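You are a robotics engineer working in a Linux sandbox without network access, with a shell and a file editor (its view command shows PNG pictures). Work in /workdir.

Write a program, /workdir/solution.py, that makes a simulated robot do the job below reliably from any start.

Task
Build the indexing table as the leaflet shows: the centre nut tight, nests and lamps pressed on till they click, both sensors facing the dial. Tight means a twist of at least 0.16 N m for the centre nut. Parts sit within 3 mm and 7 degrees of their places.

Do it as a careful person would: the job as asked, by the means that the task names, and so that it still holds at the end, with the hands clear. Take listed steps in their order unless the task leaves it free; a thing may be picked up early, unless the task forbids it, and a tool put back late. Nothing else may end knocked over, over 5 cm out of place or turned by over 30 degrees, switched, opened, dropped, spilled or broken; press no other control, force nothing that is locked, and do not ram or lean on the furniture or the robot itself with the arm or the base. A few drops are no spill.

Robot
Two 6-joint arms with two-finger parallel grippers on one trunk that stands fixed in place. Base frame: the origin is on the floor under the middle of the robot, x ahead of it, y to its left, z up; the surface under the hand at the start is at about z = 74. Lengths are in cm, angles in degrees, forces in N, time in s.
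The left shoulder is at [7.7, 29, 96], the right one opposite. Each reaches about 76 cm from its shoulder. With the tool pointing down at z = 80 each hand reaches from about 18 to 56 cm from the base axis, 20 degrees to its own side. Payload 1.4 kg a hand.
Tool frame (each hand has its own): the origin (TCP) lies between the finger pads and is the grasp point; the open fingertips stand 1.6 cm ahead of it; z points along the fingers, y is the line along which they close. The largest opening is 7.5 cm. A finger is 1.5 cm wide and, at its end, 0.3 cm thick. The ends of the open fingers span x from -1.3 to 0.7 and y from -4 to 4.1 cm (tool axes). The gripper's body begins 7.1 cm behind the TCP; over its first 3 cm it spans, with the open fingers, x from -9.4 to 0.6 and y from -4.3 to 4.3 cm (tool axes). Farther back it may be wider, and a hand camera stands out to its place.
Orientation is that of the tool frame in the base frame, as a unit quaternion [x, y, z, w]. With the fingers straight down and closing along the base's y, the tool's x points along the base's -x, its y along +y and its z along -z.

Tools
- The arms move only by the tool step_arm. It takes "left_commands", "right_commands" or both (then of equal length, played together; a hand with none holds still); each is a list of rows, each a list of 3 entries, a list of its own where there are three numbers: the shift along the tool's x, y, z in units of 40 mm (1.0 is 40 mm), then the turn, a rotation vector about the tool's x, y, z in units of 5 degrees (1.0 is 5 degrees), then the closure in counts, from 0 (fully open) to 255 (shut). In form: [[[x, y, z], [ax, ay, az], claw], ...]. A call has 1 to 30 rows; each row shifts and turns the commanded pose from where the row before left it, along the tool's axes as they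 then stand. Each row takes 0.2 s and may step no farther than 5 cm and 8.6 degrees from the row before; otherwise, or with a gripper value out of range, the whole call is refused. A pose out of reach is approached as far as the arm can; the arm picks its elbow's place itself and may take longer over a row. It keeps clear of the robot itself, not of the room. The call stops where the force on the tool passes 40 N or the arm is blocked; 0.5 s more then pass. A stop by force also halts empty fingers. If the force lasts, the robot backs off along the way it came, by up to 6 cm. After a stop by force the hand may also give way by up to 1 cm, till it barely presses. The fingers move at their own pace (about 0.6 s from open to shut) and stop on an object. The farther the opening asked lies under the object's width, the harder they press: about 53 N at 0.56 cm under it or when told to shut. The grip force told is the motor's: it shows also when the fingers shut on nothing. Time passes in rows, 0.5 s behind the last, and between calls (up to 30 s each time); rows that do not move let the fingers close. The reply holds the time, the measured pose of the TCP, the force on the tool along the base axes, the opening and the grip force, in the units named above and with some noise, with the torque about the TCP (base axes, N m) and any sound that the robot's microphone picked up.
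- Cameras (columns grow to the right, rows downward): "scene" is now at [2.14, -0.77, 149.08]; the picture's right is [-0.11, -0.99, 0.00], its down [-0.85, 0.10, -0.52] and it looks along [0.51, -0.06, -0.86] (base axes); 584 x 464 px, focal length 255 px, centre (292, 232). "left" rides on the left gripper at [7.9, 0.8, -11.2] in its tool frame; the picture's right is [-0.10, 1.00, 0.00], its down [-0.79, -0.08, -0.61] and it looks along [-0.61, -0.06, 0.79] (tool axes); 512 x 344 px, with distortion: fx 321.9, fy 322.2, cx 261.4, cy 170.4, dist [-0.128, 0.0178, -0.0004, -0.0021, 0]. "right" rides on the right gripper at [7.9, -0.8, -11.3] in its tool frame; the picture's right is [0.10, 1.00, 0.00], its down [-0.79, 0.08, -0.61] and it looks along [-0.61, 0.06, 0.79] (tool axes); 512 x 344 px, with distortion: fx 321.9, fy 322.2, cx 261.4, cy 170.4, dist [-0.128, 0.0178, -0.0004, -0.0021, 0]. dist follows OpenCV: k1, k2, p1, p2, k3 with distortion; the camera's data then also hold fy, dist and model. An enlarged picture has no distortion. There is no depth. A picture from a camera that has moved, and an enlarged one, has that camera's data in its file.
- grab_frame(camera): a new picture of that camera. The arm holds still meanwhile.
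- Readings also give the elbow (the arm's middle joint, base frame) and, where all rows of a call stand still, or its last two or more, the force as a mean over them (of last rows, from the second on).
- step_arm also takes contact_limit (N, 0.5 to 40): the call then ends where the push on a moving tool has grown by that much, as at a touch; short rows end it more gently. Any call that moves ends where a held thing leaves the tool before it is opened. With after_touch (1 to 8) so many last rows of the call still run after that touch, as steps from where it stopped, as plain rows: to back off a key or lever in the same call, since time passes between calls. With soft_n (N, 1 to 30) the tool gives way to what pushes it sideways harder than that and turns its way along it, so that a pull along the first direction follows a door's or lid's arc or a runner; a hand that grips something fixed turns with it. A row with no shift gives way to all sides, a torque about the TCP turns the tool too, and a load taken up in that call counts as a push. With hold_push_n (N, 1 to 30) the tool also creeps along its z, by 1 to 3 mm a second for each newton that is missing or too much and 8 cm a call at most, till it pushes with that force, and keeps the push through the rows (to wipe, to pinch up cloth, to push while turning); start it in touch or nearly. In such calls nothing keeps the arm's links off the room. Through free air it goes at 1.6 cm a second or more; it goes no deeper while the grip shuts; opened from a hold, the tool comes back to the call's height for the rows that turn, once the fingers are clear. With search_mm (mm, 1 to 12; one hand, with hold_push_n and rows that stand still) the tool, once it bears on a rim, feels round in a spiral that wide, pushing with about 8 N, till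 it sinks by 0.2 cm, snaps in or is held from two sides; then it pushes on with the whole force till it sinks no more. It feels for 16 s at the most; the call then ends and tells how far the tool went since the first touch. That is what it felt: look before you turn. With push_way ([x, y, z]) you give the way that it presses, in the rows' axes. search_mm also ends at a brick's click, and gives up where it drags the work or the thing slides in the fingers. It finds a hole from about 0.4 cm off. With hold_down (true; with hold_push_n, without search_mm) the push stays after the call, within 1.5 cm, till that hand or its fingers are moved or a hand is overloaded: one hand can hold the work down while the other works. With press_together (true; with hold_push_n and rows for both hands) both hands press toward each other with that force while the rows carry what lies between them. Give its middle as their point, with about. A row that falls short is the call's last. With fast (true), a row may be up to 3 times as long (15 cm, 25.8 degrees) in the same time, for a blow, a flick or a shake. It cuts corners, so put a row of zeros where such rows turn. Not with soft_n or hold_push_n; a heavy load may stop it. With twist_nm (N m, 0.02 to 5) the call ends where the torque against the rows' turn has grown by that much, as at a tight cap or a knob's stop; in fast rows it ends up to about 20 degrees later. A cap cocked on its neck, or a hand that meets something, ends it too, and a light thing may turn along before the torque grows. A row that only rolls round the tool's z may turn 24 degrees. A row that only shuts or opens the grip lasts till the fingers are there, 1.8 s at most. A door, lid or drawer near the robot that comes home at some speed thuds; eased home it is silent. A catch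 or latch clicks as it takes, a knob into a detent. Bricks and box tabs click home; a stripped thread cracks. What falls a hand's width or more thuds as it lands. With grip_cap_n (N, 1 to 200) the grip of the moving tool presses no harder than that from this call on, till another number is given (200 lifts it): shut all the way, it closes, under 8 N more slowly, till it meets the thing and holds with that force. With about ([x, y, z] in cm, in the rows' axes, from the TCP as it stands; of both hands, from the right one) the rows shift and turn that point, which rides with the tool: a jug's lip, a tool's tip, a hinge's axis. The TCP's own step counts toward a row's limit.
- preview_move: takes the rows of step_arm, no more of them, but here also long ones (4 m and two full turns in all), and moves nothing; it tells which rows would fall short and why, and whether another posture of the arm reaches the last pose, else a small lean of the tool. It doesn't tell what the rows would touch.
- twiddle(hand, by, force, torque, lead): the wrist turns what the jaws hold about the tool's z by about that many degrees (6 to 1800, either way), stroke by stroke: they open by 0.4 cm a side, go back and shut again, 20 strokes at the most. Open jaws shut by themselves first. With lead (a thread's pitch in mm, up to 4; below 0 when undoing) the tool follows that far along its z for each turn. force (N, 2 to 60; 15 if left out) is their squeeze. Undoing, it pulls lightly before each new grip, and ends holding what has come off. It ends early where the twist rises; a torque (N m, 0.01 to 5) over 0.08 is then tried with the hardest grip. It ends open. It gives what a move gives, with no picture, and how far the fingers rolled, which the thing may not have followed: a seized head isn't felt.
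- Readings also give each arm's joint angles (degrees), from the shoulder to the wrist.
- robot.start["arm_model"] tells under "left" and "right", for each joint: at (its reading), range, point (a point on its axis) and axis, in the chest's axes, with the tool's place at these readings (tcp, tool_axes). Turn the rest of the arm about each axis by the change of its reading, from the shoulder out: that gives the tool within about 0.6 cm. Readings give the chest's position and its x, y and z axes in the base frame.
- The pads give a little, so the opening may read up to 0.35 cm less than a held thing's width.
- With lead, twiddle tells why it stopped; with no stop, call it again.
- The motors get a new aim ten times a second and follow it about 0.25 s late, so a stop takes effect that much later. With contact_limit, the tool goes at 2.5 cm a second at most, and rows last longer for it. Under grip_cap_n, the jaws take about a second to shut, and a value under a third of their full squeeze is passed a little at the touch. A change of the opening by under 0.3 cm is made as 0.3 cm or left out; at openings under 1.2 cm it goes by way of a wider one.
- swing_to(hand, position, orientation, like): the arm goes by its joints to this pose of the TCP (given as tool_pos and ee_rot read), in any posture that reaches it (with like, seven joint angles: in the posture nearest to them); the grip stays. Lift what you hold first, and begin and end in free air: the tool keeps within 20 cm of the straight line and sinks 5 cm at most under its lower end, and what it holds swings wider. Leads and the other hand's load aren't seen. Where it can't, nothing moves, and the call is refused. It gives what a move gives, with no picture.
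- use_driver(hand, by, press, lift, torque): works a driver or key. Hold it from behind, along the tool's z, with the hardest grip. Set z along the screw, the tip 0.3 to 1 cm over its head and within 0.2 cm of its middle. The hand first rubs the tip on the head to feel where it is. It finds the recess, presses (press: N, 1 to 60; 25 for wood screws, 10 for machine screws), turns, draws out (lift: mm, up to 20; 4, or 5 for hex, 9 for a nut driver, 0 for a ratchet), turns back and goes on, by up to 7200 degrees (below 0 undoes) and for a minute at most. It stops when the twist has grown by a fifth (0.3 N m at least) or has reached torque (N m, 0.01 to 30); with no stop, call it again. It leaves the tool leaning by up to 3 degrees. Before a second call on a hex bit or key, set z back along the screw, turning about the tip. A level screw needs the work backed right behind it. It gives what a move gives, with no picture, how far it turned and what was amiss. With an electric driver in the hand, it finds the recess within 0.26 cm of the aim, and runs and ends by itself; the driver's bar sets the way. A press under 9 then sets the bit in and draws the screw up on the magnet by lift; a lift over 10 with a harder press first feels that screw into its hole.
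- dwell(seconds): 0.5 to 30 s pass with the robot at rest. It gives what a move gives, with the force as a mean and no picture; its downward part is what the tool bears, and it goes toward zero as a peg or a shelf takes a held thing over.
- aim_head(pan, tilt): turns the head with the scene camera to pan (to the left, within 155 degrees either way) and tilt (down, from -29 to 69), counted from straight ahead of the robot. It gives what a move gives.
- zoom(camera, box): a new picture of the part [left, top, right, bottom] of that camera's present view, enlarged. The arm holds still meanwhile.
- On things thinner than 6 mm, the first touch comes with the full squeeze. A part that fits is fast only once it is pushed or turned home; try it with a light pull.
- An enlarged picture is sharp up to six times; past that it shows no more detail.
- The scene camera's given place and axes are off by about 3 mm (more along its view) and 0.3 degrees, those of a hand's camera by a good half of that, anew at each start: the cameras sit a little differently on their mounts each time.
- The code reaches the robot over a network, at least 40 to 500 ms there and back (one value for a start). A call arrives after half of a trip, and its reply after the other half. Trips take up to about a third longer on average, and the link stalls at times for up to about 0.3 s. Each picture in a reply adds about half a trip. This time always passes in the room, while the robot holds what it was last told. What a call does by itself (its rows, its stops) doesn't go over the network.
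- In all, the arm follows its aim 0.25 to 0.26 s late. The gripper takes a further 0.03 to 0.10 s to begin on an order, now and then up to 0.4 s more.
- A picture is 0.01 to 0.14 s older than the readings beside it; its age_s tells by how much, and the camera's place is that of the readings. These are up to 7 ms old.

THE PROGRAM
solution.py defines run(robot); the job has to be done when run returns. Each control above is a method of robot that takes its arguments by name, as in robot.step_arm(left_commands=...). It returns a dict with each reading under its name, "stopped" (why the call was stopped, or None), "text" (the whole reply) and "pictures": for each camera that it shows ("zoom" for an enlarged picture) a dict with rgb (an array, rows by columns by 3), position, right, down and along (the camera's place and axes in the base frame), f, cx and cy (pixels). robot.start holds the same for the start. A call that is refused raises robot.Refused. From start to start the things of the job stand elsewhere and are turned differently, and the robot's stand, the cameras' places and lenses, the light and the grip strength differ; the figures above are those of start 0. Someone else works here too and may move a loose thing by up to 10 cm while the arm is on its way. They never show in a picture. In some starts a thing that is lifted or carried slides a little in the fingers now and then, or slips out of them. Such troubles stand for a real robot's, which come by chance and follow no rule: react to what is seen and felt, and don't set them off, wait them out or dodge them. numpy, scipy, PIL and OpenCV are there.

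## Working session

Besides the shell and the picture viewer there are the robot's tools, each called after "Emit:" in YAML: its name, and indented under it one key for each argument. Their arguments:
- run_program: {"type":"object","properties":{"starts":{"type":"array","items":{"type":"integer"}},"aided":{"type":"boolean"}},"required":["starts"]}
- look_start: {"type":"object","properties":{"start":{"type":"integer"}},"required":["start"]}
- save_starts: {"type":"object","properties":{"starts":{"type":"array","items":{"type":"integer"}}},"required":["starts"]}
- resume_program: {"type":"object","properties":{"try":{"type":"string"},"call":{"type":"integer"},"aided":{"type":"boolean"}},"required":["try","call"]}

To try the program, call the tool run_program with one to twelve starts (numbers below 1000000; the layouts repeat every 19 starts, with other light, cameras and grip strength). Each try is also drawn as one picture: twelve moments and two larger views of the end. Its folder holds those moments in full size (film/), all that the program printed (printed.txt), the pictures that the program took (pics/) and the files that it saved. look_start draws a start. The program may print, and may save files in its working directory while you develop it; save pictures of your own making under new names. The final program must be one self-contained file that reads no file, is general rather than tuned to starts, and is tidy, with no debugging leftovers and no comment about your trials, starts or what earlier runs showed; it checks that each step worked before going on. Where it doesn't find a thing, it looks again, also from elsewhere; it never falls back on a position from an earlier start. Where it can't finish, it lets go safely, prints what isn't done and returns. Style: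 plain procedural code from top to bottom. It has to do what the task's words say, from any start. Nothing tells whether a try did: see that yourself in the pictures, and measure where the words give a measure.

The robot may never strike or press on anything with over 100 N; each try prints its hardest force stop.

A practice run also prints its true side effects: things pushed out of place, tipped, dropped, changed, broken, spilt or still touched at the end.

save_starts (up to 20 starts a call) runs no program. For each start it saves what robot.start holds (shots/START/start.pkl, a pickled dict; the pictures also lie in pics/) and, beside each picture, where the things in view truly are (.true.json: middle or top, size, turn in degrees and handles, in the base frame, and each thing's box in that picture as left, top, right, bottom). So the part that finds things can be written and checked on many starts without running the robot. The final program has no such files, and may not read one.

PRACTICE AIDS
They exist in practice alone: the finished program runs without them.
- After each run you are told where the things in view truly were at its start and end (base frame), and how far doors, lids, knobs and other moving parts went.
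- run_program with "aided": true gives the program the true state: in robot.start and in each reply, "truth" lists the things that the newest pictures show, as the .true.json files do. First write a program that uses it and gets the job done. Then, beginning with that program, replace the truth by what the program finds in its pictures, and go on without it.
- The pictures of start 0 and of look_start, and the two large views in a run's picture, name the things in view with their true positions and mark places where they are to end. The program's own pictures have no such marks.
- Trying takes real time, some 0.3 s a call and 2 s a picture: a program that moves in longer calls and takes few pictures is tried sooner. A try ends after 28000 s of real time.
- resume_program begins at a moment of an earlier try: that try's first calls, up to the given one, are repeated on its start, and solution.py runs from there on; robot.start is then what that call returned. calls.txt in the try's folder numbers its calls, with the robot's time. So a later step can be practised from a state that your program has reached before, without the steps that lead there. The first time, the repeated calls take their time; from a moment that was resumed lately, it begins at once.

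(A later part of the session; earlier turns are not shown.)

```bash
cd /workdir && cat src/5_arms.py
```

```text
# ---------------------------------------------------------------- the arms

SIDES = {"left": 1, "right": -1}
UPPER_ARM = 26.4
FOREARM = np.array([-6, 0, 24.5])
WRIST = 7.4
HAND = np.array([4.4, 0, 16.63])
FULL_STRETCH = 51.1    # from the shoulder to the wrist; beyond it the arm is too straight to be steered
JOINT_RANGE = np.array([[-145, -88, 2, -88, -88, -118], [145, 118, 175, 88, 88, 118]])
STIFFNESS = np.radians([80, 80, 80, 10, 10, 10])            # N m for each degree that a joint is off its aim
FRICTION = np.array([0.18, 0.7, 0.4, 0.33, 0.27, 0.25])    # how far a moving joint trails its aim
BACKLASH = np.array([0.14, 0, 0, 0, 0.05, 0.05])
SHAKE = np.r_[np.linspace(2.0, 0.45, 12) * (-1) ** np.arange(1, 13), 0]    # in units of friction
OPENING = 7.5
LIGHT_GRIP, FIRM_GRIP = 25, 200
PAD = np.array([0.07, 0, 1.1])     # the middle of the fingertips' pads in the tool frame

# An arm's errors: six joint offsets, a shift of the shoulder, three sags, six of the camera's mount.
USUAL_ERRORS = np.r_[np.zeros(9), 0.2, 0.25, 0.05, np.zeros(6)]
ERROR_SPREAD = np.r_[0.6, 0.6, 0.6, 3, 3, 4, 1, 1, 0.5, [0.12] * 3, [0.12] * 3, [0.17] * 3]


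def shoulder(hand):
    return np.array([6, 30 * SIDES[hand], 96.0])


def forward(hand, joints):
    """The tool's pose at these joint angles; a list of them gives a stack of poses."""
    swing, lift, elbow, pitch, yaw, roll = np.asarray(joints, float).T
    wrist = rot("y", lift + elbow + pitch)
    R = wrist @ rot("x", yaw) @ rot("z", roll)
    place = [2, 0, 0] + rot("y", lift)[..., 2] * UPPER_ARM + rot("y", lift + elbow) @ FOREARM
    return frame(shoulder(hand), rot("z", swing)) @ frame(place + wrist[..., 2] * WRIST + R @ HAND, R)


def inverse(hand, T):
    """The joint angles for a pose or a stack of poses, and how far the arm has to stretch."""
    x, y, z = (T[..., :3, 3] - T[..., :3, :3] @ HAND - shoulder(hand)).T
    swing = np.degrees(np.arctan2(y, x))
    R = rot("z", -swing) @ T[..., :3, :3]
    pitch = np.arctan2(R[..., 0, 2], R[..., 2, 2]) % (2 * np.pi)
    out, up = np.hypot(x, y) - 2 - WRIST * np.sin(pitch), z - WRIST * np.cos(pitch)
    stretch, fore = np.hypot(out, up), norm(FOREARM)
    span = np.clip(stretch, 5, FULL_STRETCH)
    bend = np.arccos((span ** 2 - UPPER_ARM ** 2 - fore ** 2) / (2 * UPPER_ARM * fore))
    lift = np.arctan2(out, up) - np.arctan2(fore * np.sin(bend), UPPER_ARM + fore * np.cos(bend))
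    elbow = bend + np.arctan2(-FOREARM[0], FOREARM[2])
    rest = [lift, elbow, pitch - lift - elbow, -np.arcsin(R[..., 1, 2]), np.arctan2(R[..., 1, 0], R[..., 1, 1])]
    return np.stack([swing, *np.degrees(rest)], -1), stretch


def tool_turn(yaw, tilt):
    """Fingers down and closing level, leaning by tilt toward the bearing yaw."""
    return rot("z", yaw) @ rot("y", -np.asarray(tilt, float)) @ np.diag([-1.0, 1, -1])


def joint_errors(errors, joints):
    """What the true joint angles have beyond the motors': offsets, and sag under the arm's weight."""
    angles = np.radians(np.cumsum(joints[..., 1:4], -1) + [0, -13.8, 0])
    levers = np.cumsum((np.sin(angles) * [2.6, 2.5, 1.5])[..., ::-1], -1)[..., ::-1] - [4, 2.5, 0.4]
    extra = np.zeros(joints.shape)
    extra[..., 1:4] = levers * errors[9:12]
    return errors[:6] + extra


def true_pose(arm, joints, errors):
    return frame(errors[6:9]) @ forward(arm.hand, joints + joint_errors(errors, joints))


def tool_pose(arm):
    return true_pose(arm, arm.motors + arm.slack, arm.errors)


def camera_pose(arm):
    return tool_pose(arm) @ nudged(arm.mount, arm.errors[12:])


def read_pose(hand, reply):
    return frame(reply[hand + "_tool_pos"], Rotation.from_quat(reply[hand + "_ee_rot"]).as_matrix())


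def read_joints(hand, reply):
    """The motors' angles, refined by the finer reading of the tool's pose."""
    told = np.delete(reply[hand + "_joint angles"], 2) - [0, 0, 0, 0, 90, 0]
    joints = told * np.where([1, 0, 0, 0, 1, 1], -SIDES[hand], 1)
    pose, *others = forward(hand, joints + np.vstack([np.zeros(6), 0.1 * np.eye(6)]))
    weights = np.repeat([3, 1], 3)
    slopes = np.array([weights * step_to(pose, other) / 0.1 for other in others])
    miss = weights * step_to(pose, read_pose(hand, reply))
    return joints + np.linalg.solve(slopes @ slopes.T + np.eye(6), slopes @ miss)


def new_arm(hand, start):
    motors, gap = read_joints(hand, start), start[hand + "_finger_gap"]
    return SimpleNamespace(hand=hand, motors=motors, aim=motors, slack=np.zeros(6), droop=np.zeros(6),
                           mount=inv(read_pose(hand, start)) @ as_view(start["pictures"][hand])["pose"],
                           errors=USUAL_ERRORS, sightings=[], gap=gap, asked_gap=gap, gain=1.0, load=None, hold=None)


def take_readings(job, reply):
    for arm in job.arms.values():
        motors = read_joints(arm.hand, reply)
        arm.slack = np.clip(arm.slack - (motors - arm.motors), -BACKLASH, BACKLASH)
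        arm.motors, arm.gap = motors, reply[arm.hand + "_finger_gap"]
        if arm.load is not None:
            heard = str(reply.get("heard"))
            arm.load.clicked = "snap" in heard or (arm.load.clicked and "pop" not in heard)
    return reply


def bearing(arm, joints, push=0.0):
    """How far aims must lie off these joint angles to carry the load and press it down by so many newtons."""
    weight, point = (0, PAD) if arm.load is None else (KINDS[arm.load.kind].weight, arm.hold[:3, 3])
    here, *others = [forward(arm.hand, joints + turn)[..., 2, :] @ np.r_[point, 1]
                     for turn in np.vstack([np.zeros(6), 0.01 * np.eye(6)])]
    levers = (np.stack(others, -1) - here[..., None]) / 100 / np.radians(0.01)
    return arm.droop + (weight - push) * levers / STIFFNESS


def stay(job, arm, joints=None):
    """Tells an arm to be where it is, or at joint angles near by, so that its aim is known."""
    joints = arm.motors if joints is None else joints
    aim = joints + bearing(arm, joints)
    pose, arm.aim = forward(arm.hand, aim), arm.motors
    with suppress(job.robot.Refused):
        take_readings(job, job.robot.swing_to(hand=arm.hand, position=pose[:3, 3].tolist(),
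                                              orientation=Rotation.from_matrix(pose[:3, :3]).as_quat().tolist()))
        arm.aim = aim


def play(job, arm, aims, **options):
    """Plays rows through these joint angles, until they end or are stopped."""
    closure, rows = int(round(255 * (1 - arm.asked_gap / OPENING))), []
    for aim in aims:
        step = step_to(*forward(arm.hand, [arm.aim, aim]))
        count = int(max(norm(step[:3]) / 4.6, norm(step[3:]) / 8)) + 1
        poses = forward(arm.hand, np.linspace(arm.aim, aim, count + 1))
        rows += [[(step[:3] / 4).tolist(), (step[3:] / 5).tolist(), closure] for step in map(step_to, poses, poses[1:])]
        arm.aim = aim
    for first in range(0, len(rows), 30):
        reply = take_readings(job, job.robot.step_arm(**{arm.hand + "_commands": rows[first:first + 30]}, **options))
        if not reply["stopped"] and "out of reach" in reply["text"]:
            reply = dict(reply, stopped="out of reach")
        if reply["stopped"]:
            slipped = "left the tool" in reply["stopped"]
            if slipped:
                arm.load = None
            stay(job, arm)
            require(not slipped, "it slipped out of the fingers")
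            break
    return reply


def paced(arm, aims, pace):
    """Aims along the same way, at most pace apart, with a soft start and end."""
    aims = np.vstack([arm.aim, aims])
    poses = forward(arm.hand, aims)
    steps = np.array(list(map(step_to, poses, poses[1:])))
    effort = np.r_[0, np.cumsum(np.maximum(norm(steps[:, :3]) / pace, norm(steps[:, 3:]) / 7.5) + 1e-6)]
    count = int(np.ceil(effort[-1])) + 1
    speed = np.minimum(np.minimum(np.arange(count), np.arange(count)[::-1]) + 1, 2.0)
    marks = np.cumsum(speed) / speed.sum() * effort[-1]
    return np.array([np.interp(marks, effort, angles) for angles in aims.T]).T


def wanted_angles(arm, poses):
    """Where the motors would have to stand for these poses of the true tool, and the arm's stretch."""
    joints, stretch = inverse(arm.hand, frame(-arm.errors[6:9]) @ np.array(poses))
    return joints - joint_errors(arm.errors, joints), stretch


def motor_angles(arm, poses):
    return np.clip(wanted_angles(arm, poses)[0], *(JOINT_RANGE + [[1], [-1]]))


def leading(arm, poses, push=0.0, share=1.0):
    """Aims that lead the true tool through poses, ahead of each joint by a share of its friction."""
    goals = motor_angles(arm, poses)
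    reached, way, aims = arm.motors + arm.slack, np.zeros(6), []
    for goal in goals:
        moving = np.abs(goal - reached) > 0.05
        reached, way = np.where(moving, goal, reached), np.where(moving, np.sign(goal - reached), way)
        aims.append(reached + way * (share * FRICTION + BACKLASH))
    return aims + bearing(arm, goals, push)


def follow(job, arm, poses, pace=4.0):
    require(not play(job, arm, paced(arm, leading(arm, poses), pace))["stopped"], "the arm met something")


def line(start, end):
    """Poses on the straight way to end, about a centimetre apart."""
    step = step_to(start, end)
    count = int(max(norm(step[:3]), norm(step[3:]) / 4)) + 1
    return [nudged(start, step * share) for share in np.arange(1, count + 1) / count]


def move(job, arm, goal, pace=2.0):
    follow(job, arm, line(tool_pose(arm), goal), pace)


def settle(job, arm, goal, learning=0.0):
    """Moves to a near pose, where a fading shake frees the joints of their friction and play.

    In free air, a share of what the joints then rest off their goal is learnt as their droop.
    """
    joints = motor_angles(arm, goal)
    shake = SHAKE[:, None] * (FRICTION + BACKLASH) * [1, 1, 1, -1, 1, 1]
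    play(job, arm, np.r_[paced(arm, leading(arm, line(tool_pose(arm), goal)), 1.5), joints + bearing(arm, joints) + shake])
    arm.slack = np.zeros(6)
    arm.droop = arm.droop + learning * np.clip(joints - arm.motors, -0.7, 0.7)


def creep(job, arm, goal):
    """Moves to a near pose without passing it, making up bit by bit for what the joints trail."""
    joints = motor_angles(arm, goal)
    play(job, arm, paced(arm, leading(arm, line(tool_pose(arm), goal), share=0.5), 1.0))
    for count in range(6):
        miss = joints - arm.motors - arm.slack
        if norm(tool_pose(arm)[:3, 3] - true_pose(arm, joints, arm.errors)[:3, 3]) < 0.12:
            break
        way, lag = np.sign(miss), arm.aim - bearing(arm, joints) - arm.motors
        lead = way * np.clip(way * lag, 0.5 * FRICTION, 2.2 * FRICTION)
        play(job, arm, [np.where(np.abs(miss) > 0.04, arm.aim - lag + lead + miss, arm.aim)] * 2)


def lower(job, arm, goal, push):
    """A short, slow move that ends pressing down by so many newtons."""
    joints = motor_angles(arm, goal)
    lead = np.clip((joints - arm.motors) / 0.15, -1, 1) * (FRICTION + BACKLASH)
    going = np.linspace(arm.motors, joints, 6)[1:] + lead + bearing(arm, joints)
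    play(job, arm, np.r_[going, np.linspace(going[-1], joints + bearing(arm, joints, push), 4)[1:]])


def set_gap(job, arm, gap, **options):
    arm.asked_gap = min(gap, OPENING)
    play(job, arm, [arm.aim], **options)


# ---------------------------------------------------------------- the gripper and its camera

def hull(corners):
    corners = np.array(corners, float)
    planes = np.unique(ConvexHull(corners).equations.round(6), axis=0)
    return dict(corners=corners, planes=planes, pose=np.eye(4), colour=None)


def box(xs, ys, zs):
    return hull([(x, y, z) for x in xs for y in ys for z in zs])


def finger(side):
    """A finger whose inner face lies at y = 0."""
    sections = [(1.7, -0.55, 0.3), (-1, -3.1, 0.9), (-3.7, -5.8, 1.9), (-5.3, -7.4, 2.5)]
    return hull([(x, side * y, z) for z, back, thick in sections for x in (back, 0.7) for y in (0, thick)])


def filling(solids, spacing):
    """Points spread through convex solids."""
    points = []
    for solid in solids:
        corners = apply(solid["pose"], solid["corners"].reshape(-1, 3))
        shares = np.linspace(0, 1, int(norm(np.ptp(corners, axis=0)) / spacing) + 2)[:, None, None, None]
        points.append((corners[:, None] * (1 - shares) + corners[None] * shares).reshape(-1, 3))
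    points = np.vstack(points)
    return points[np.unique(np.round(points / spacing), axis=0, return_index=True)[1]]


FINGERS = {side: finger(side) for side in (1, -1)}
BODY = [box((-9.4, 0.7), (-5.5, 5.5), (-7.1, -5.3)), box((-9.4, 0.7), (-4.5, 4.5), (-21, -7.1)),
        box((0.7, 7.5), (-1.5, 1.5), (-13.5, -11)), hull([(x, y, z) for y in (-2.1, 2.1) for x, z in
                                                        ((7.05, -12.2), (9, -10.65), (10.55, -12.6), (8.6, -14.15))])]
FINGER_POINTS = filling([FINGERS[1]], 0.6)
BODY_POINTS = filling(BODY, 1.6)
SIGHT_LINE = np.vstack([np.linspace((7.9, 0, -11.2), (1.2, y, -0.5), 14) for y in (-1, 0, 1)])


def fingers_at(gap):
    return [dict(FINGERS[side], pose=flat(y=side * gap / 2)) for side in (1, -1)]


def finger_points(gap):
    points = FINGER_POINTS + [0, gap / 2, 0]
    return np.r_[points, points * [1, -1, 1]]


def in_the_way(arm):
    """The solids of a hand that hide things from its camera: the fingers and what they hold."""
    solids = fingers_at(arm.gap)
    if arm.load is not None:
        solids += placed(KINDS[arm.load.kind].model, arm.hold)
    return placed(solids, tool_pose(arm))


def hand_view(job, arm, middle=None, radius=None):
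    """A picture of the hand's camera: all of it, or enlarged round a ball."""
    wide = job.wide[arm.hand]
    size = np.array(wide["rgb"].shape[1::-1], float)
    centre, half = size / 2, size / 2
    if middle is not None:
        view = dict(wide, pose=camera_pose(arm))
        half = half * np.clip(radius * wide["f"] / norm(middle - view["pose"][:3, 3]) / half[1], 0.25, 1)
        centre = np.clip(project(view, middle), half, size - half)
    picture = job.robot.zoom(camera=arm.hand, box=np.r_[centre - half, centre + half].tolist())["pictures"]["zoom"]
    return dict(as_view(picture, arm.gain), pose=camera_pose(arm))


def note_sighting(job, arm, found):
    """Keeps a fit of the base plate for the arm's calibration."""
    scatter = np.linalg.inv(found["info"] + 1e-3 * np.eye(6)) + np.diag(np.repeat([0.04, 0.08], 3) ** 2)
    arm.sightings.append((arm.motors + arm.slack, inv(camera_pose(arm)) @ found["pose"],
                          np.linalg.inv(np.linalg.cholesky(scatter))))


def calibrate(job, arm):
    """Fits the arm's errors to all its sightings of the base plate."""
    joints, seen, weights = map(np.array, zip(*arm.sightings))

    def residuals(errors):
        miss = inv(job.base) @ true_pose(arm, joints, errors) @ nudged(arm.mount, errors[12:]) @ seen
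        steps = np.c_[miss[:, :3, 3], np.degrees(Rotation.from_matrix(miss[:, :3, :3]).as_rotvec())]
        return np.r_[(weights @ steps[..., None]).ravel(), (errors - USUAL_ERRORS) / ERROR_SPREAD]

    arm.errors = least_squares(residuals, arm.errors, loss="soft_l1", f_scale=2, x_scale=ERROR_SPREAD).x
```

```bash
cd /workdir && cat src/6_plan.py src/7_steps.py
```

```text
# ---------------------------------------------------------------- keeping clear and choosing grips

CELL = 0.25
GRID_CORNER = np.array([-20, -110.0])
GRID_SHAPE = (880, 520)
TRUNK = [prism(rectangle(36, 110), 0, 85, None)]

# Grips: the tool's tilt, how high the part is taken (0 to 1), and how far short of its middle.
GRIP_TILTS, GRIP_HEIGHTS, GRIP_SHORTS = np.transpose(
    [(tilt, height, 0) for tilt in np.r_[-40, -35, -30:0:10, 0:56:5] for height in (0, 0.5, 1)]
    + [(tilt, height, short) for tilt in np.r_[42:67:1.5]
       for height, short in ((1, 0), (1.3, 0.3), (1.2, 0.6), (1.2, 0.9), (1.2, 1.2))])
BEARING_STEP = 5
BEARINGS = np.arange(0, 360, BEARING_STEP)
JAW_PLAY = 1.6      # how much wider than a part the jaws stand while they go round it
HOVER = 3.0
TALLEST = 7.2       # of the loose parts: an empty hand travels above them, wherever they stand


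def solids_of(parts):
    return [solid for part in parts if part.pose is not None for solid in placed(KINDS[part.kind].model, part.pose)]


def scenery(job, *without):
    """The solids of the base plate and of all parts that lie somewhere."""
    return placed(BASE, job.base) + solids_of(part for part in job.parts if all(part is not other for other in without))


def height_map(job, solids):
    """The height over each cell of the bench of the leaflet, the robot's trunk and these solids."""
    stairs = [prism(rectangle(2, 43), 0, min(3.4 * (i + 1), 27), None, flat(2 * i + 0.7)) for i in range(9)]
    shapes = [(apply(solid["pose"], solid["corners"]), solid["planes"] is not None)
              for solid in solids + placed(stairs, job.leaflet) + TRUNK]
    ground = np.full(GRID_SHAPE, BENCH_Z, np.float32)
    for corners, convex in sorted(shapes, key=lambda shape: shape[0][..., 2].max()):
        paint(ground, (corners[..., :2] - GRID_CORNER) / CELL, float(corners[..., 2].max()), convex)
    return ground


def widened(ground, margin):
    size = 2 * int(round(margin / CELL)) + 1
    return cv2.dilate(ground, cv2.getStructuringElement(cv2.MORPH_ELLIPSE, (size, size)))


def grounds_of(job, solids):
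    """Height maps of some solids with a tight, a roomy and a wide margin."""
    ground = height_map(job, solids)
    return [widened(ground, margin) for margin in (0.25, 0.9, 2.0)]


def headroom(ground, poses, points):
    """For each pose, the least height of the points over the ground."""
    world = (poses[:, :3, :3] @ points.T + poses[:, :3, 3:]).astype(np.float32)
    columns = np.clip((world[:, 0] - GRID_CORNER[0]) / CELL + 0.5, 0, GRID_SHAPE[1] - 1).astype(int)
    rows = np.clip((world[:, 1] - GRID_CORNER[1]) / CELL + 0.5, 0, GRID_SHAPE[0] - 1).astype(int)
    return (world[:, 2] - ground[rows, columns]).min(1)


def travel(job, arm, goal):
    """Takes the tool to a pose: straight up, across just over all that is in the way, straight down."""
    start = tool_pose(arm)
    ends = motor_angles(arm, [start, goal])
    poses = true_pose(arm, np.linspace(*ends, int(np.abs(ends[1] - ends[0]).max() / 1.5) + 2), arm.errors)
    points = np.r_[finger_points(arm.gap), finger_points(max(arm.gap, arm.asked_gap)), BODY_POINTS]
    ground = widened(height_map(job, scenery(job)), 2.5)
    if arm.load is None:
        ground = np.maximum(ground, BENCH_Z + TALLEST)
    else:
        points = np.r_[points, apply(arm.hold, KINDS[arm.load.kind].corners)]
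    lift = np.maximum(0, 2.2 - headroom(ground, poses, points))
    heights = maximum_filter1d(poses[:, 2, 3] + lift, 5, mode="nearest")
    poses[:, 2, 3] = np.minimum(np.maximum.accumulate(heights), np.maximum.accumulate(heights[::-1])[::-1])
    follow(job, arm, line(start, poses[0]) + list(poses) + line(poses[-1], goal), 4.0 if arm.load is None else 3.0)


def grips_of(kind):
    """Tool poses in a part's frame: a row for each tilt and height, a column for each bearing."""
    R = tool_turn(BEARINGS[None], GRIP_TILTS[:, None])
    pad = R @ PAD + GRIP_SHORTS[:, None, None] * rot("z", BEARINGS)[..., 0]
    lowest = (R @ FINGERS[1]["corners"].T)[..., 2, :].min(-1)
    tips = KINDS[kind].tips[0] + GRIP_HEIGHTS[:, None] * min(np.ptp(KINDS[kind].tips), 1.2)
    return frame(np.stack([-pad[..., 0], -pad[..., 1], tips - lowest], -1), R)


def strain(arm, poses):
    """A cost that grows toward the limits of the arm, and is infinite at them."""
    joints, stretch = wanted_angles(arm, poses)
    room = np.minimum(joints - JOINT_RANGE[0], JOINT_RANGE[1] - joints)
    room = np.c_[room - 4, (FULL_STRETCH - stretch) * 5]
    return np.where(room.min(1) > 0, 1.5 * (np.maximum(0, 1 - room / 15) ** 2).sum(1), np.inf)


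def pose_costs(arm, kind, poses, grounds, rise):
    """How awkward each tool pose is for gripping a part or letting it go, coming from so far above."""
    tilt, slant = -np.degrees(np.arcsin(np.clip(poses[:, 2, :2], -1, 1))).T
    cost = np.maximum(strain(arm, poses), strain(arm, raised(poses, rise))) + (tilt / np.where(tilt < 0, 25, 45)) ** 2
    cost += np.where((np.abs(slant) < 25) & (poses[:, 2, 2] < 0), (slant / 10) ** 2, np.inf)
    usable = np.flatnonzero(np.isfinite(cost))
    tight, roomy, wide = grounds
    fingers = np.r_[finger_points(KINDS[kind].width), finger_points(KINDS[kind].width + JAW_PLAY)]
    for ground, points, needed, penalty in ((tight, fingers, 0.05, np.inf), (roomy, BODY_POINTS, 0.3, np.inf),
                                            (roomy, fingers, 0.05, 0.6), (wide, BODY_POINTS, 0.7, 0.6),
                                            (wide, BODY_POINTS, 2.0, 0.4), (tight, SIGHT_LINE, 0, 1.5)):
        cost[usable[headroom(ground, poses[usable], points) < needed]] += penalty
    return cost


def grip_costs(arm, kind, pose, grounds, rise=HOVER):
    poses = (pose @ grips_of(kind)).reshape(-1, 4, 4)
    costs = pose_costs(arm, kind, poses, grounds, rise).reshape(-1, len(BEARINGS))
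    return costs + (0.6 * GRIP_HEIGHTS + 2 * GRIP_SHORTS + 3 * GRIP_SHORTS ** 2)[:, None]


def askew(kind, most=0):
    """For each bearing, a cost for how far the jaws stand off the part's flats."""
    flats = KINDS[kind].flats
    angle = np.abs(wrapped(BEARINGS, flats)) if flats else np.zeros(len(BEARINGS))
    return np.where(angle > most, np.inf, angle / 10)


def shunned(part, hand):
    """For each grip, a cost for being like one with which this hand has failed at this part."""
    return sum((np.abs(GRIP_TILTS - GRIP_TILTS[row]) < 8)[:, None] + 1.0 * (np.abs(wrapped(BEARINGS - BEARINGS[column])) < 20)
               for side, row, column in part.failures if side == hand)


def turns_of(kind):
    """The angles by which a part can be turned and look the same."""
    return np.arange(0, 360, KINDS[kind].turn or BEARING_STEP)


def onward_costs(kind, at_end):
    """For each grip, the least cost at the end of a carry, however the part is turned there."""
    return np.min([np.roll(at_end, turn // BEARING_STEP, 1) for turn in turns_of(kind)], 0)


def free_spots(job, part):
    """Clear places on the bench, near the robot, where a part can be put down and gripped anew."""
    radius = KINDS[part.kind].radius
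    ground = height_map(job, scenery(job, part))
    room = cv2.distanceTransform((ground <= BENCH_Z).astype(np.uint8), cv2.DIST_L2, 5) * CELL - radius
    rows, columns = np.mgrid[0:GRID_SHAPE[0]:4, 0:GRID_SHAPE[1]:4].reshape(2, -1)
    spots = np.c_[np.c_[columns, rows] * CELL + GRID_CORNER, np.full(len(rows), BENCH_Z)]
    edge = (np.array([32.5, 65]) - np.abs(apply(inv(job.bench), spots)[:, :2])).min(1)
    usable = (edge > radius + 2.5) & (room[rows, columns] > 1.5)
    spots, cramped = spots[usable], 4 * np.maximum(0, 5 - room[rows, columns][usable])
    left, right = (np.abs(norm(spots[:, :2] - shoulder(hand)[:2]) - 40) for hand in SIDES)
    chosen = []
    for away in (np.maximum(left, right), left, right, left, right):
        chosen.append(spots[(away + cramped).argmin()])
        cramped = cramped + 100 * (norm(spots - chosen[-1]) < 8)
    return chosen


def seat_costs(job, step, grounds):
    """For each hand, the cost of each grip for putting a step's part on its seat."""
    costs = {}
    for hand, arm in job.arms.items():
        cost = grip_costs(arm, step.kind, seat_of(job, step), grounds, step.rise + HOVER) + askew(step.kind)
        if step.fasten == "screw":
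            cost = maximum_filter1d(cost, 100 // BEARING_STEP + 1, axis=1, mode="wrap")
        lever = (np.maximum(0, GRIP_TILTS - (28 if step.fasten else 35)) / 7) ** 2
        costs[hand] = onward_costs(step.kind, cost) + np.where(GRIP_SHORTS, np.inf, lever)[:, None]
    return costs


def plan_carry(job, part, step=None, solids=None):
    """Chooses a hand and a grip that take a part to a step's seat, or to a spot from where that works.

    Without a step it goes to a spot. The plan's cost is infinite where nothing works.
    """
    kind, grips, plans = part.kind, grips_of(part.kind), []
    grounds = grounds_of(job, scenery(job, part) if solids is None else solids)
    lying = {hand: grip_costs(arm, kind, part.pose, grounds) + shunned(part, hand) for hand, arm in job.arms.items()}
    seated = seat_costs(job, step, grounds) if step else dict.fromkeys(SIDES, 0)

    def consider(hand, costs, spot):
        best = np.unravel_index(costs.argmin(), costs.shape)
        plans.append(SimpleNamespace(cost=costs[best], arm=job.arms[hand], part=part, grip=grips[best], spot=spot,
                                     choice=(hand, *best)))

    for hand in SIDES:
        consider(hand, lying[hand] + askew(kind) + (seated[hand] if step else np.inf), None)
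    for spot in free_spots(job, part) if min(plan.cost for plan in plans) > 2.5 else ():
        there = {hand: grip_costs(arm, kind, flat(*spot), grounds) for hand, arm in job.arms.items()}
        for yaw in yaws_of(kind):
            turned = {hand: np.roll(there[hand], -yaw // BEARING_STEP, 1) for hand in SIDES}
            onward = 1.5 + min((turned[hand] + askew(kind) + seated[hand]).min() for hand in SIDES)
            for hand in SIDES:
                consider(hand, lying[hand] + askew(kind, 30) + onward_costs(kind, turned[hand]) + onward, flat(*spot, yaw))
    return min(plans, key=lambda plan: plan.cost)


def turn_costs(job, arm, place, turns, rise):
    """How awkward it is to set the held part at a place, for each of these turns."""
    poses = place @ frame(R=rot("z", turns)) @ inv(arm.hold)
    return pose_costs(arm, arm.load.kind, poses, grounds_of(job, scenery(job)), rise + HOVER)


# ---------------------------------------------------------------- the steps of the leaflet

THREAD_LENGTH = 0.7
THREAD_PITCH = 0.125


def leaflet_steps():
    """Each step: the kind of part, the step that it sits on (None: the base plate), its pose on
    that, how far it slides down, how it is fastened, and how high it rests until then."""
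    def step(name, kind, on, seat, rise, fasten=None, rest=0.0):
        return SimpleNamespace(name=name, kind=kind, on=on, seat=seat, rise=rise, fasten=fasten, rest=rest,
                               part=None, yaw=0.0)

    steps = [step("tall bush", "tall bush", None, flat(), 7.7),
             step("short bush", "short bush", None, flat(0, -7), 3.3),
             step("crank", "crank", None, flat(0, -7, 1.2, -90), 2.1),
             step("star wheel", "star wheel", None, flat(z=1.8), 5.9),
             step("dial", "dial", "star wheel", flat(z=2.6), 3.3),
             step("centre nut", "nut", None, flat(z=6.7), 1.0, "screw", THREAD_LENGTH)]
    stations = {"blue": 90, "green": 0, "yellow": -90, "red": 180}
    steps += [step("nest for " + shade, "nest", "dial", flat(yaw=yaw) @ flat(5.35, 0, 0.6), 0.6, "click")
              for shade, yaw in stations.items()]
    steps += [step(shade + " workpiece", shade + " workpiece", "nest for " + shade, flat(z=1.05), 0.85)
              for shade in stations]
    posts = {"far": flat(9.6, 0, 0, 180), "left": flat(0, 9.6, 0, -90)}
    steps += [step(side + " post", "post", None, seat, 1.5) for side, seat in posts.items()]
    steps += [step(side + " sensor", "sensor", side + " post", flat(z=6.2), 1.0) for side in posts]
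    steps += [step("green lamp", "green lamp", None, flat(8.5, -12.5, 1.4), 0.7, "click", 0.42),
              step("red lamp", "red lamp", "green lamp", flat(z=3.25), 0.75, "click", 0.42)]
    return {entry.name: entry for entry in steps}


def seat_of(job, step):
    """The pose that a step's part is to have; what it sits on may be turned within its play."""
    below = job.steps.get(step.on)
    return (seat_of(job, below) @ flat(yaw=below.yaw) if below else job.base) @ step.seat


def done_steps(job):
    return [step for step in job.steps.values() if step.part is not None]


def next_step(job):
    return next((step for step in job.steps.values() if step.part is None), None)


def loose_parts(job, kind=None):
    return [part for part in job.parts if kind in (None, part.kind) and part.pose is not None
            and all(part is not step.part for step in job.steps.values())]


def restack(job):
    for step in done_steps(job):
        step.part.pose = seat_of(job, step) @ flat(yaw=step.yaw)


def rides_on(job, step, carrier):
    return step is carrier or (step.on is not None and rides_on(job, job.steps[step.on], carrier))
```

```bash
cd /workdir && cat src/8_moves.py
```

```text
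# ---------------------------------------------------------------- looking round

def find_fixtures(job):
    """Finds the base plate, the leaflet and the bench; the plate also shows how the head camera is off."""
    for pan in (0, 20, -20):
        take_readings(job, job.robot.aim_head(pan=pan, tilt=58))
        wide, close = bench_pictures(job)
        found = find_base(close)
        if found["share"] > 0.3:
            break
    require(found["share"] > 0.3, "the base plate is not in sight")
    job.base = flat(*found["pose"][:2, 3], PLATE_Z, yaw_of(found["pose"]))
    wide["pose"] = job.head = job.base @ inv(found["pose"]) @ close["pose"]
    job.leaflet = find_leaflet(wide, job.base)["pose"]
    job.bench = find_bench(wide, job.base)


def survey(job):
    """Sees with the head camera which parts are still where they were, and finds the others."""
    view = dict(bench_pictures(job)[1], pose=job.head)
    for step in reversed(done_steps(job)):
        if step.rise < 2 and not step.fasten and all(other.on != step.name for other in done_steps(job)):
            found = sighted_at(job, view, step.part, step.part.pose)
            log('  still', step.name, found and found["score"])
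            if found and found["score"] < -0.1:
                step.part.pose, step.part = None, None
    for part in loose_parts(job):
        found = sighted_at(job, view, part, part.pose)
        if found:
            part.pose = found["pose"] if found["score"] > 0.35 else None
    step = next_step(job)
    log('  missing', [p.kind for p in missing_parts(job)] if len(missing_parts(job)) < 9 else 'many'); sought = missing_parts(job)
    for part in missing_parts(job, step.kind)[:1] if step else ():
        part.astray = True
        found = sighted_at(job, view, part, raised(seat_of(job, step), step.rest / 2))
        part.pose = found["pose"] if found and found["score"] > 0.35 else None
    for astray in (False, True):
        find_parts(job, view, astray)
    log('SURVEY', [(p.kind, None if p.pose is None else p.pose[:3, 3], p.astray) for p in sought if len(sought) < 9 or p.pose is None or p.astray]); keep_survey(job, view)


def look_from(job, arm, point, turn, tilt, distance):
    """A picture of a point from a hand that is turned aside so far and tilted at least so much."""
    x, y, _ = point - shoulder(arm.hand)
    R = tool_turn(np.degrees(np.arctan2(y, x)) + turn, tilt + np.arange(0, 30, 5))
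    poses = frame(point - R @ (distance * np.array([-0.42, 0, 0.9]) + arm.mount[:3, 3]), R)
    poses[:, 2, 3] = np.maximum(poses[:, 2, 3], PLATE_Z + 13)
    travel(job, arm, poses[(strain(arm, poses) + 0.1 * np.arange(len(poses))).argmin()])
    return hand_view(job, arm)


def calibrate_on_base(job, arm):
    """Looks at the base plate from several sides and fits the arm's errors."""
    for side in ((0, 0, 32), (-55, 5, 29), (-20, 25, 27), (20, 0, 25), (55, 15, 27)):
        view = look_from(job, arm, apply(job.base, (1.5, -2, 0)), *side)
        if not arm.sightings:
            on_plate = silhouette(view, BASE[:1], job.base) > 0
            arm.gain = arm.gain * 146 / np.median(view["rgb"][on_plate], 0)
            view = hand_view(job, arm)
        blockers = in_the_way(arm) + solids_of(job.parts)
        guesses = [job.base @ flat(yaw=yaw) for yaw in range(-8, 9, 2)]
        pose, _ = search(view, BASE, guesses, 4, blockers, pixels_per_cm=4)
        found = fit(view, BASE, pose, (2, 2, 2, 5, 5, 5), blockers, (14, 10, 7, 5, 3, 2))
        if found["share"] > 0.45:
            note_sighting(job, arm, found)
            calibrate(job, arm)
    log('CAL', arm.hand, len(arm.sightings), arm.errors)
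    require(len(arm.sightings) >= 3, "the hand's camera doesn't see the base plate")


def search_by_hand(job, arm):
    """Looks for missing parts behind the table, on it and beside it, from where the head can't look."""
    side = SIDES[arm.hand]
    for x, y, turn in ((17, 2 * side, -35), (0, 0, -20), (-5, 0, 45), (10, 35 * side, 0)):
        if missing_parts(job):
            view = look_from(job, arm, apply(job.base, (x, y, 0)), turn * side, -5, 30)
            for astray in (False, True):
                find_parts(job, view, astray, in_the_way(arm))
            log('  by hand', arm.hand, x, y, [p.kind for p in missing_parts(job)]); keep_survey(job, view)


def look_round(job):
    if job.base is None:
        find_fixtures(job)
    survey(job)
    for arm in job.arms.values():
        if len(arm.sightings) < 3:
            calibrate_on_base(job, arm)
        search_by_hand(job, arm)
        park(job, arm)


def close_view(job, arm, kind, pose, spare):
    middle, size = extent(KINDS[kind].model)
    return hand_view(job, arm, apply(pose, middle), size + spare)


def look_at(job, arm, part, pose, radius):
    """Where the hand's camera sees a resting part, within radius of a pose."""
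    kind = KINDS[part.kind]
    view = close_view(job, arm, part.kind, pose, radius)
    blockers = in_the_way(arm) + scenery(job, part)
    if len(visible_edges(view, kind.model, pose, blockers)[0]) < 25:
        return pose
    lean = 6 if part.astray else 0.3
    for slide, yaws, pixels_per_cm in ((radius, range(-42, 43, 6), 8), (0.25, range(-12, 13, 3), 14)):
        guesses = [pose @ flat(yaw=yaw) for yaw in (yaws if kind.turn else [0])]
        pose, score = search(view, kind.model, guesses, slide, blockers, pixels_per_cm, level=False)
        found = fit(view, kind.model, pose, (0.6, 0.6, 0.5, lean, lean, 5 if kind.turn else 0.01), blockers, (12, 8, 5, 3))
        pose = found["pose"]
    log('  look', part.kind, score, found["share"], step_to(part.pose, pose))
    if score + found["share"] < 1.05:
        part.pose = None
    require(part.pose is not None, "it isn't where it was")
    return pose


# ---------------------------------------------------------------- taking parts

def held_pose(arm):
    return tool_pose(arm) @ arm.hold


def holding_at(arm, place, height=0.0):
    """The tool's pose that has the held part so high over a place."""
    return raised(place, height) @ inv(arm.hold)


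def squeezed(kind, hold):
    """The pose in the tool that the flat jaws give to a part: between them, and square to them."""
    heading = yaw_of(inv(hold) @ flat(yaw=90)) - 90
    if KINDS[kind].flats:
        heading = heading - wrapped(heading, 90)
    lean = np.degrees(np.arctan2(hold[0, 2], hold[2, 2]))
    return frame(hold[:3, 3] * [1, 0, 1], rot("y", lean) @ rot("z", -heading))


def close_on(job, arm, part, pose, grip, force):
    """Brings the open jaws round a resting part, by sight, and shuts them on it; gives its pose."""
    width = KINDS[part.kind].width
    for _ in range(3):
        creep(job, arm, pose @ grip)
        pose = look_at(job, arm, part, pose, 0.6)
        miss = apply(tool_pose(arm), PAD) - apply(pose @ grip, PAD)
        log('  grip miss', miss)
        if norm(miss[:2]) < 0.3 and abs(miss[2]) < 0.2:
            break
    require(norm(miss) < 0.7, "the jaws don't get round it")
    set_gap(job, arm, 0, grip_cap_n=force)
    log('  gap', arm.gap)
    require(0.7 * width < arm.gap < width + 0.6, "the jaws missed it")
    arm.load, arm.hold = part, squeezed(part.kind, inv(tool_pose(arm)) @ pose)
    part.pose, part.astray = None, False
    return pose


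def pick_up(job, arm, part, grip):
    """Looks at a part from above and grips it, unless it lies so that another grip has to be chosen."""
    kind, planned = KINDS[part.kind], part.pose
    arm.asked_gap = kind.width + JAW_PLAY
    travel(job, arm, raised(planned @ grip, max(HOVER, kind.height - kind.tips[0] + 1.8)))
    stay(job, arm)
    pose = look_at(job, arm, part, planned, 1.8)
    part.pose = pose if part.astray else flat(*pose[:2, 3], planned[2, 3], yaw_of(pose))
    change = step_to(planned, part.pose)
    if norm(change[:3]) > 1.2 or norm(change[3:]) > 10 or np.isinf(strain(arm, [part.pose @ grip])[0]):
        log('  REPLAN', change)
        return
    move(job, arm, raised(pose @ grip, 1.5))
    pose = look_at(job, arm, part, pose, 0.6)
    creep(job, arm, raised(pose @ grip, 1.0))
    short = norm(apply(grip, PAD)[:2])
    close_on(job, arm, part, pose, grip, LIGHT_GRIP if short > 0.5 else FIRM_GRIP)


def check_hold(job, arm):
    """Sees that the part is still in the fingers, and measures it anew where it has slid."""
    kind, guess = KINDS[arm.load.kind], held_pose(arm)
    if arm.gap < 0.6 * kind.width:
        arm.load = None
    require(arm.load is not None, "it slipped out of the fingers")
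    view = close_view(job, arm, arm.load.kind, guess, 0.8)
    blockers = placed(fingers_at(arm.gap), tool_pose(arm))
    across = tool_pose(arm)[:3, 1]
    pivot = frame(apply(guess, extent(kind.model)[0]), np.c_[np.cross(across, guess[:3, 2]), across, guess[:3, 2]])
    spin = 3 if kind.turn and not kind.flats else 0.1
    found = fit_about(view, kind.model, guess, pivot, (0.05, 0.05, 0.05, 0.2, 0.5, spin), blockers)
    start = guess
    if found["share"] < 0.7:
        guesses = [raised(pivot, -drop) @ frame(R=rot("y", lean) @ rot("z", yaw)) @ inv(pivot) @ guess
                   for drop in (0, 0.4, 0.8, 1.2) for lean in (0, -8, 8, -16, 16)
                   for yaw in ((0, -6, 6, -12, 12) if spin > 1 else (0,))]
        start, _ = search(view, kind.model, guesses, 0.4, blockers, 12, level=False)
        start = tool_pose(arm) @ squeezed(arm.load.kind, inv(tool_pose(arm)) @ start)
    loose = fit_about(view, kind.model, start, pivot, (0.5, 0.1, 0.5, 0.3, 5, spin), blockers, (14, 10, 6, 4, 3))
    log('  hold', found["step"], found["share"], 'loose', step_to(guess, loose["pose"]), loose["share"], 'SLID' if loose["share"] > found["share"] + 0.12 else '')
    if loose["share"] > found["share"] + 0.12:
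        found = loose
    arm.hold = inv(tool_pose(arm)) @ found["pose"]


def open_jaws(job, arm):
    """Takes the strain off a part that stands, and opens the jaws round it."""
    part = arm.load
    part.pose, arm.load = held_pose(arm), None
    play(job, arm, paced(arm, [arm.motors + arm.droop], 1.0))
    set_gap(job, arm, KINDS[part.kind].width + JAW_PLAY)


def let_go(job, arm):
    open_jaws(job, arm)
    move(job, arm, raised(tool_pose(arm), HOVER))


# ---------------------------------------------------------------- putting parts on

# Where to aim at each try: off by so much in x and y, and turned by so much.
TRIES = [(0, 0, 0), (0, 0, 0), (0, 0, 0), (0.14, 0, 1.5), (-0.07, 0.12, -1.5), (-0.07, -0.12, 0),
         (-0.22, 0, 3), (0.11, -0.19, -3), (0.11, 0.19, 0), (0, 0, 0), (0.3, 0, -5), (0, 0.3, 5), (-0.3, 0, 0), (0, -0.3, 0)]


def see_seat(job, arm, step):
    """A step's seat as this arm sees it now: by the base plate first, then by what it sits on."""
    view, shift = hand_view(job, arm), np.eye(4)
    built = placed(BASE, job.base) + solids_of(other.part for other in done_steps(job))
    found = fit_about(view, built, np.eye(4), job.base, (0.2, 0.2, 0.2, 0.3, 0.3, 0.3), in_the_way(arm))
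    found["pose"] = found["pose"] @ job.base
    if found["share"] > 0.4:
        before = camera_pose(arm)
        note_sighting(job, arm, found)
        calibrate(job, arm)
        view["pose"] = camera_pose(arm)
        shift = view["pose"] @ inv(before) @ found["pose"] @ inv(job.base)
    carrier = job.steps.get(step.on)
    while carrier and carrier.on and not KINDS[carrier.kind].turn:
        carrier = job.steps[carrier.on]
    if carrier is None or not KINDS[carrier.kind].turn:
        return shift @ seat_of(job, step)
    riders = [other.part for other in done_steps(job) if rides_on(job, other, carrier)]
    found = fit_about(view, solids_of(riders), shift, shift @ carrier.part.pose, (0.06, 0.06, 0.04, 0.15, 0.15, 2),
                      in_the_way(arm) + placed(scenery(job, *riders), shift))
    log('  carrier', carrier.name, found["step"], found["share"], found["count"], 'yaw', carrier.yaw + found["step"][5])
    if found["share"] < 0.4:
        return shift @ seat_of(job, step)
    seat = found["pose"] @ seat_of(job, step)
    carrier.yaw = np.clip(carrier.yaw + found["step"][5], -6, 6)
    restack(job)
    return seat


def height_over(arm, place):
    return held_pose(arm)[2, 3] - place[2, 3]


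def sink(job, arm, place, top, bottom):
    """Lowers the held part past the height top, bit by bit while it goes; tells how high it stops."""
    goal = top - 0.6
    while True:
        lower(job, arm, holding_at(arm, place, goal), 3.5)
        height = height_over(arm, place)
        log('  sink', goal, step_to(place, held_pose(arm)))
        if goal <= bottom or height > goal + 0.3:
            return height
        goal = max(height - 1.0, bottom)


def holds_fast(job, arm):
    """Tries with a light pull whether the held part is fastened."""
    pose = held_pose(arm)
    lower(job, arm, holding_at(arm, pose, 0.4), -5)
    lifted = height_over(arm, pose)
    lower(job, arm, holding_at(arm, pose), 1)
    log('  pull', lifted)
    return lifted < 0.75


def click_home(job, arm):
    """Presses harder and harder until the part clicks, and eases off again; tells whether it did."""
    joints = arm.motors
    for push in (18, 23, 28, 33, 38):
        if not arm.load.clicked:
            play(job, arm, paced(arm, [joints + bearing(arm, joints, push)], 0.6))
            log('  press', push, arm.load.clicked, job.robot.last[arm.hand + '_wrist_force'])
    stay(job, arm, joints)
    log('  click', arm.load.clicked, arm.hand)
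    require(arm.load.clicked or not holds_fast(job, arm), "it is stuck without a click")
    return arm.load.clicked


def feel_on(job, arm, step, turn):
    """Carries the held part to its seat and tries round about until it goes on; gives the seat as seen."""
    seat, height, entered = seat_of(job, step), step.rise, False
    travel(job, arm, holding_at(arm, seat @ turn, step.rise + 1.6))
    for count, (x, y, yaw) in enumerate(TRIES):
        if count % 3 == 0 or entered:
            settle(job, arm, holding_at(arm, seat @ turn, min(step.rise, height + 1) + 1.0), learning=0 if count else 0.3)
            check_hold(job, arm)
            seat = see_seat(job, arm, step)
        place = seat @ flat(x, y, 0, yaw) @ turn
        settle(job, arm, holding_at(arm, place, min(step.rise, height + 0.3) + 0.6))
        log('  hover', count, step_to(seat @ turn, held_pose(arm)))
        height = sink(job, arm, place, min(step.rise, height + 0.3), step.rest - 0.2)
        entered = height < step.rest + (0.1 if step.fasten == "screw" else 0.2) + 0.015 * count
        if entered and (step.fasten != "click" or click_home(job, arm)):
            log('  HOME', step.name, count, step_to(seat @ turn, held_pose(arm)))
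            return seat
    raise RuntimeError("it doesn't go on")


def stroke(job, arm, place, grip, end, drop=0.0, push=0.0, **options):
    """Takes a grip round an upright axis to the turn end; gives how far that was clockwise, and any stop."""
    def still_to_go():
        return yaw_of(inv(place @ flat(yaw=end)) @ tool_pose(arm) @ inv(grip))

    angle = still_to_go()
    poses = [place @ flat(0, 0, -share * drop, end + (1 - share) * angle) @ grip for share in np.linspace(0, 1, 40)[1:]]
    stopped = play(job, arm, paced(arm, leading(arm, poses, push), 4.0), **options)["stopped"]
    return angle - still_to_go(), stopped


def turn_nut(job, arm, seat, turns, push):
    """One stroke down the thread under a light grip, which ends where the twist rises."""
    place, drop = frame(held_pose(arm)[:3, 3], seat[:3, :3]), THREAD_PITCH * (turns[0] - turns[1]) / 360
    return stroke(job, arm, place, inv(arm.hold), turns[1], drop, push, twist_nm=0.28, grip_cap_n=LIGHT_GRIP)


def tighten(job, arm):
    """Turns the nut on in small steps; tells whether the twist shows it to be tight."""
    start, twists = held_pose(arm), []
    for turned in range(3, 46, 3):
        reply = play(job, arm, leading(arm, [holding_at(arm, start @ flat(yaw=-turned))] * 3))
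        twists.append(reply[arm.hand + "_torque"][2])
        log('  tighten', turned, reply[arm.hand + "_torque"])
        if twists[-1] > 0.45:
            return True
    return np.median(twists[-7:]) > 0.3


def screw_down(job, arm, seat, turns):
    """Runs the caught nut down its thread, gripping it anew for each stroke, and tightens it."""
    nut, grip = arm.load, inv(arm.hold)
    grip[:3, 3] -= np.r_[apply(grip, PAD)[:2], apply(grip, FINGERS[1]["corners"])[:, 2].min() - KINDS["nut"].tips[0]]
    seen, left, firm = held_pose(arm), min(height_over(arm, seat), THREAD_LENGTH), False
    for _ in range(50):
        place = frame(seen[:3, 3], seat[:3, :3])
        open_jaws(job, arm)
        stroke(job, arm, place, grip, turns[0])
        seen = close_on(job, arm, nut, place @ flat(yaw=turns[0]), grip, FIRM_GRIP if firm else LIGHT_GRIP)
        if firm and tighten(job, arm):
            return
        turned, stopped = (0, None) if firm else turn_nut(job, arm, seat, turns, 0)
        left -= THREAD_PITCH * turned / 360
        firm = not firm and (bool(stopped) or left < 0)
        log('  stroke', turned, left, step_to(seat, seen)[:3], firm)
    raise RuntimeError("the nut doesn't get tight")


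def longest_stroke(job, arm, seat):
    """The two turns of the held nut between which the hand moves most freely."""
    turns = np.arange(0, 360, 10)
    costs = turn_costs(job, arm, seat, turns, 0)
    options = [(maximum_filter1d(costs, 2 * half + 1, mode="wrap") - 0.25 * half, half) for half in range(3, 8)]
    costs, half = min(options, key=lambda option: option[0].min())
    require(np.isfinite(costs.min()), "the hand can't turn the nut")
    return turns[costs.argmin()] + 10 * half, turns[costs.argmin()] - 10 * half


def best_turn(job, arm, place, rise):
    """The turn at which the held part is best set at a place."""
    turns = turns_of(arm.load.kind)
    costs = turn_costs(job, arm, place, turns, rise)
    log('  turn cost', costs.min())
    require(np.isfinite(costs.min()), "the hand can't set it there with this grip")
    return turns[costs.argmin()]


def centre_dial(job, arm):
    """Turns the dial, by the part that the hand has just set on it, to the middle of its play."""
    dial = job.steps["dial"]
    turned = yaw_of(inv(job.base) @ dial.part.pose)
    log('  dial turned', turned)
    if abs(turned) > 1:
        settle(job, arm, job.base @ flat(yaw=-turned) @ inv(job.base) @ tool_pose(arm))
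        dial.yaw -= turned / 2


def check_seated(job, arm, step):
    """Sees that a part that has been let go sits on its seat; else it counts as loose again."""
    part, kind, seat = step.part, KINDS[step.kind], see_seat(job, arm, step)
    blockers = in_the_way(arm) + placed(scenery(job, part), seat @ inv(seat_of(job, step)))
    spread = (0.1, 0.1, 0.3, 1, 1, 3 if kind.turn else 0.01)
    found = fit(close_view(job, arm, step.kind, seat, 0.5), kind.model, seat, spread, blockers)
    miss = step_to(seat, found["pose"])
    log('  SEATED', step.name, miss, found["share"], found["count"])
    sits = found["count"] < 25 or (found["share"] > 0.45 and np.abs(miss[:3]).max() < 0.3 and norm(miss[3:]) < 6)
    if not sits and not part.clicked:
        part.astray, step.part = True, None
    require(step.part, "it doesn't sit right")
    step.yaw = miss[5]
    restack(job)


def put_on(job, arm, step):
    """Sets the held part on its seat, unless it is caught there already, fastens it and lets go."""
    part, seat = arm.load, seat_of(job, step)
    turns = longest_stroke(job, arm, seat) if step.fasten == "screw" else [best_turn(job, arm, seat, step.rise)]
    caught = step.fasten and norm(step_to(seat, held_pose(arm))[:3]) < 1.5 and holds_fast(job, arm)
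    if not caught:
        seat = feel_on(job, arm, step, flat(yaw=turns[0]))
    if step.fasten == "screw":
        if not caught:
            turn_nut(job, arm, seat, turns, 3)
            require(holds_fast(job, arm), "the nut hasn't caught the thread")
        screw_down(job, arm, seat, turns)
    elif caught:
        settle(job, arm, holding_at(arm, flat(*held_pose(arm)[:3, 3], yaw_of(held_pose(arm)))))
        require(click_home(job, arm), "it doesn't click")
    if step.on and rides_on(job, job.steps[step.on], job.steps["dial"]):
        centre_dial(job, arm)
    let_go(job, arm)
    step.part = part
    restack(job)
    check_seated(job, arm, step)


def put_down(job, arm, spot):
    """Sets the held part on the bench."""
    part = arm.load
    place = spot @ flat(yaw=best_turn(job, arm, spot, 0))
    travel(job, arm, holding_at(arm, place, 1.5))
    check_hold(job, arm)
    require(sink(job, arm, place, 0.6, -1.0) < 1.2, "something is in the way on the bench")
    let_go(job, arm)
    part.pose = flat(*part.pose[:2, 3], BENCH_Z, yaw_of(part.pose))
```

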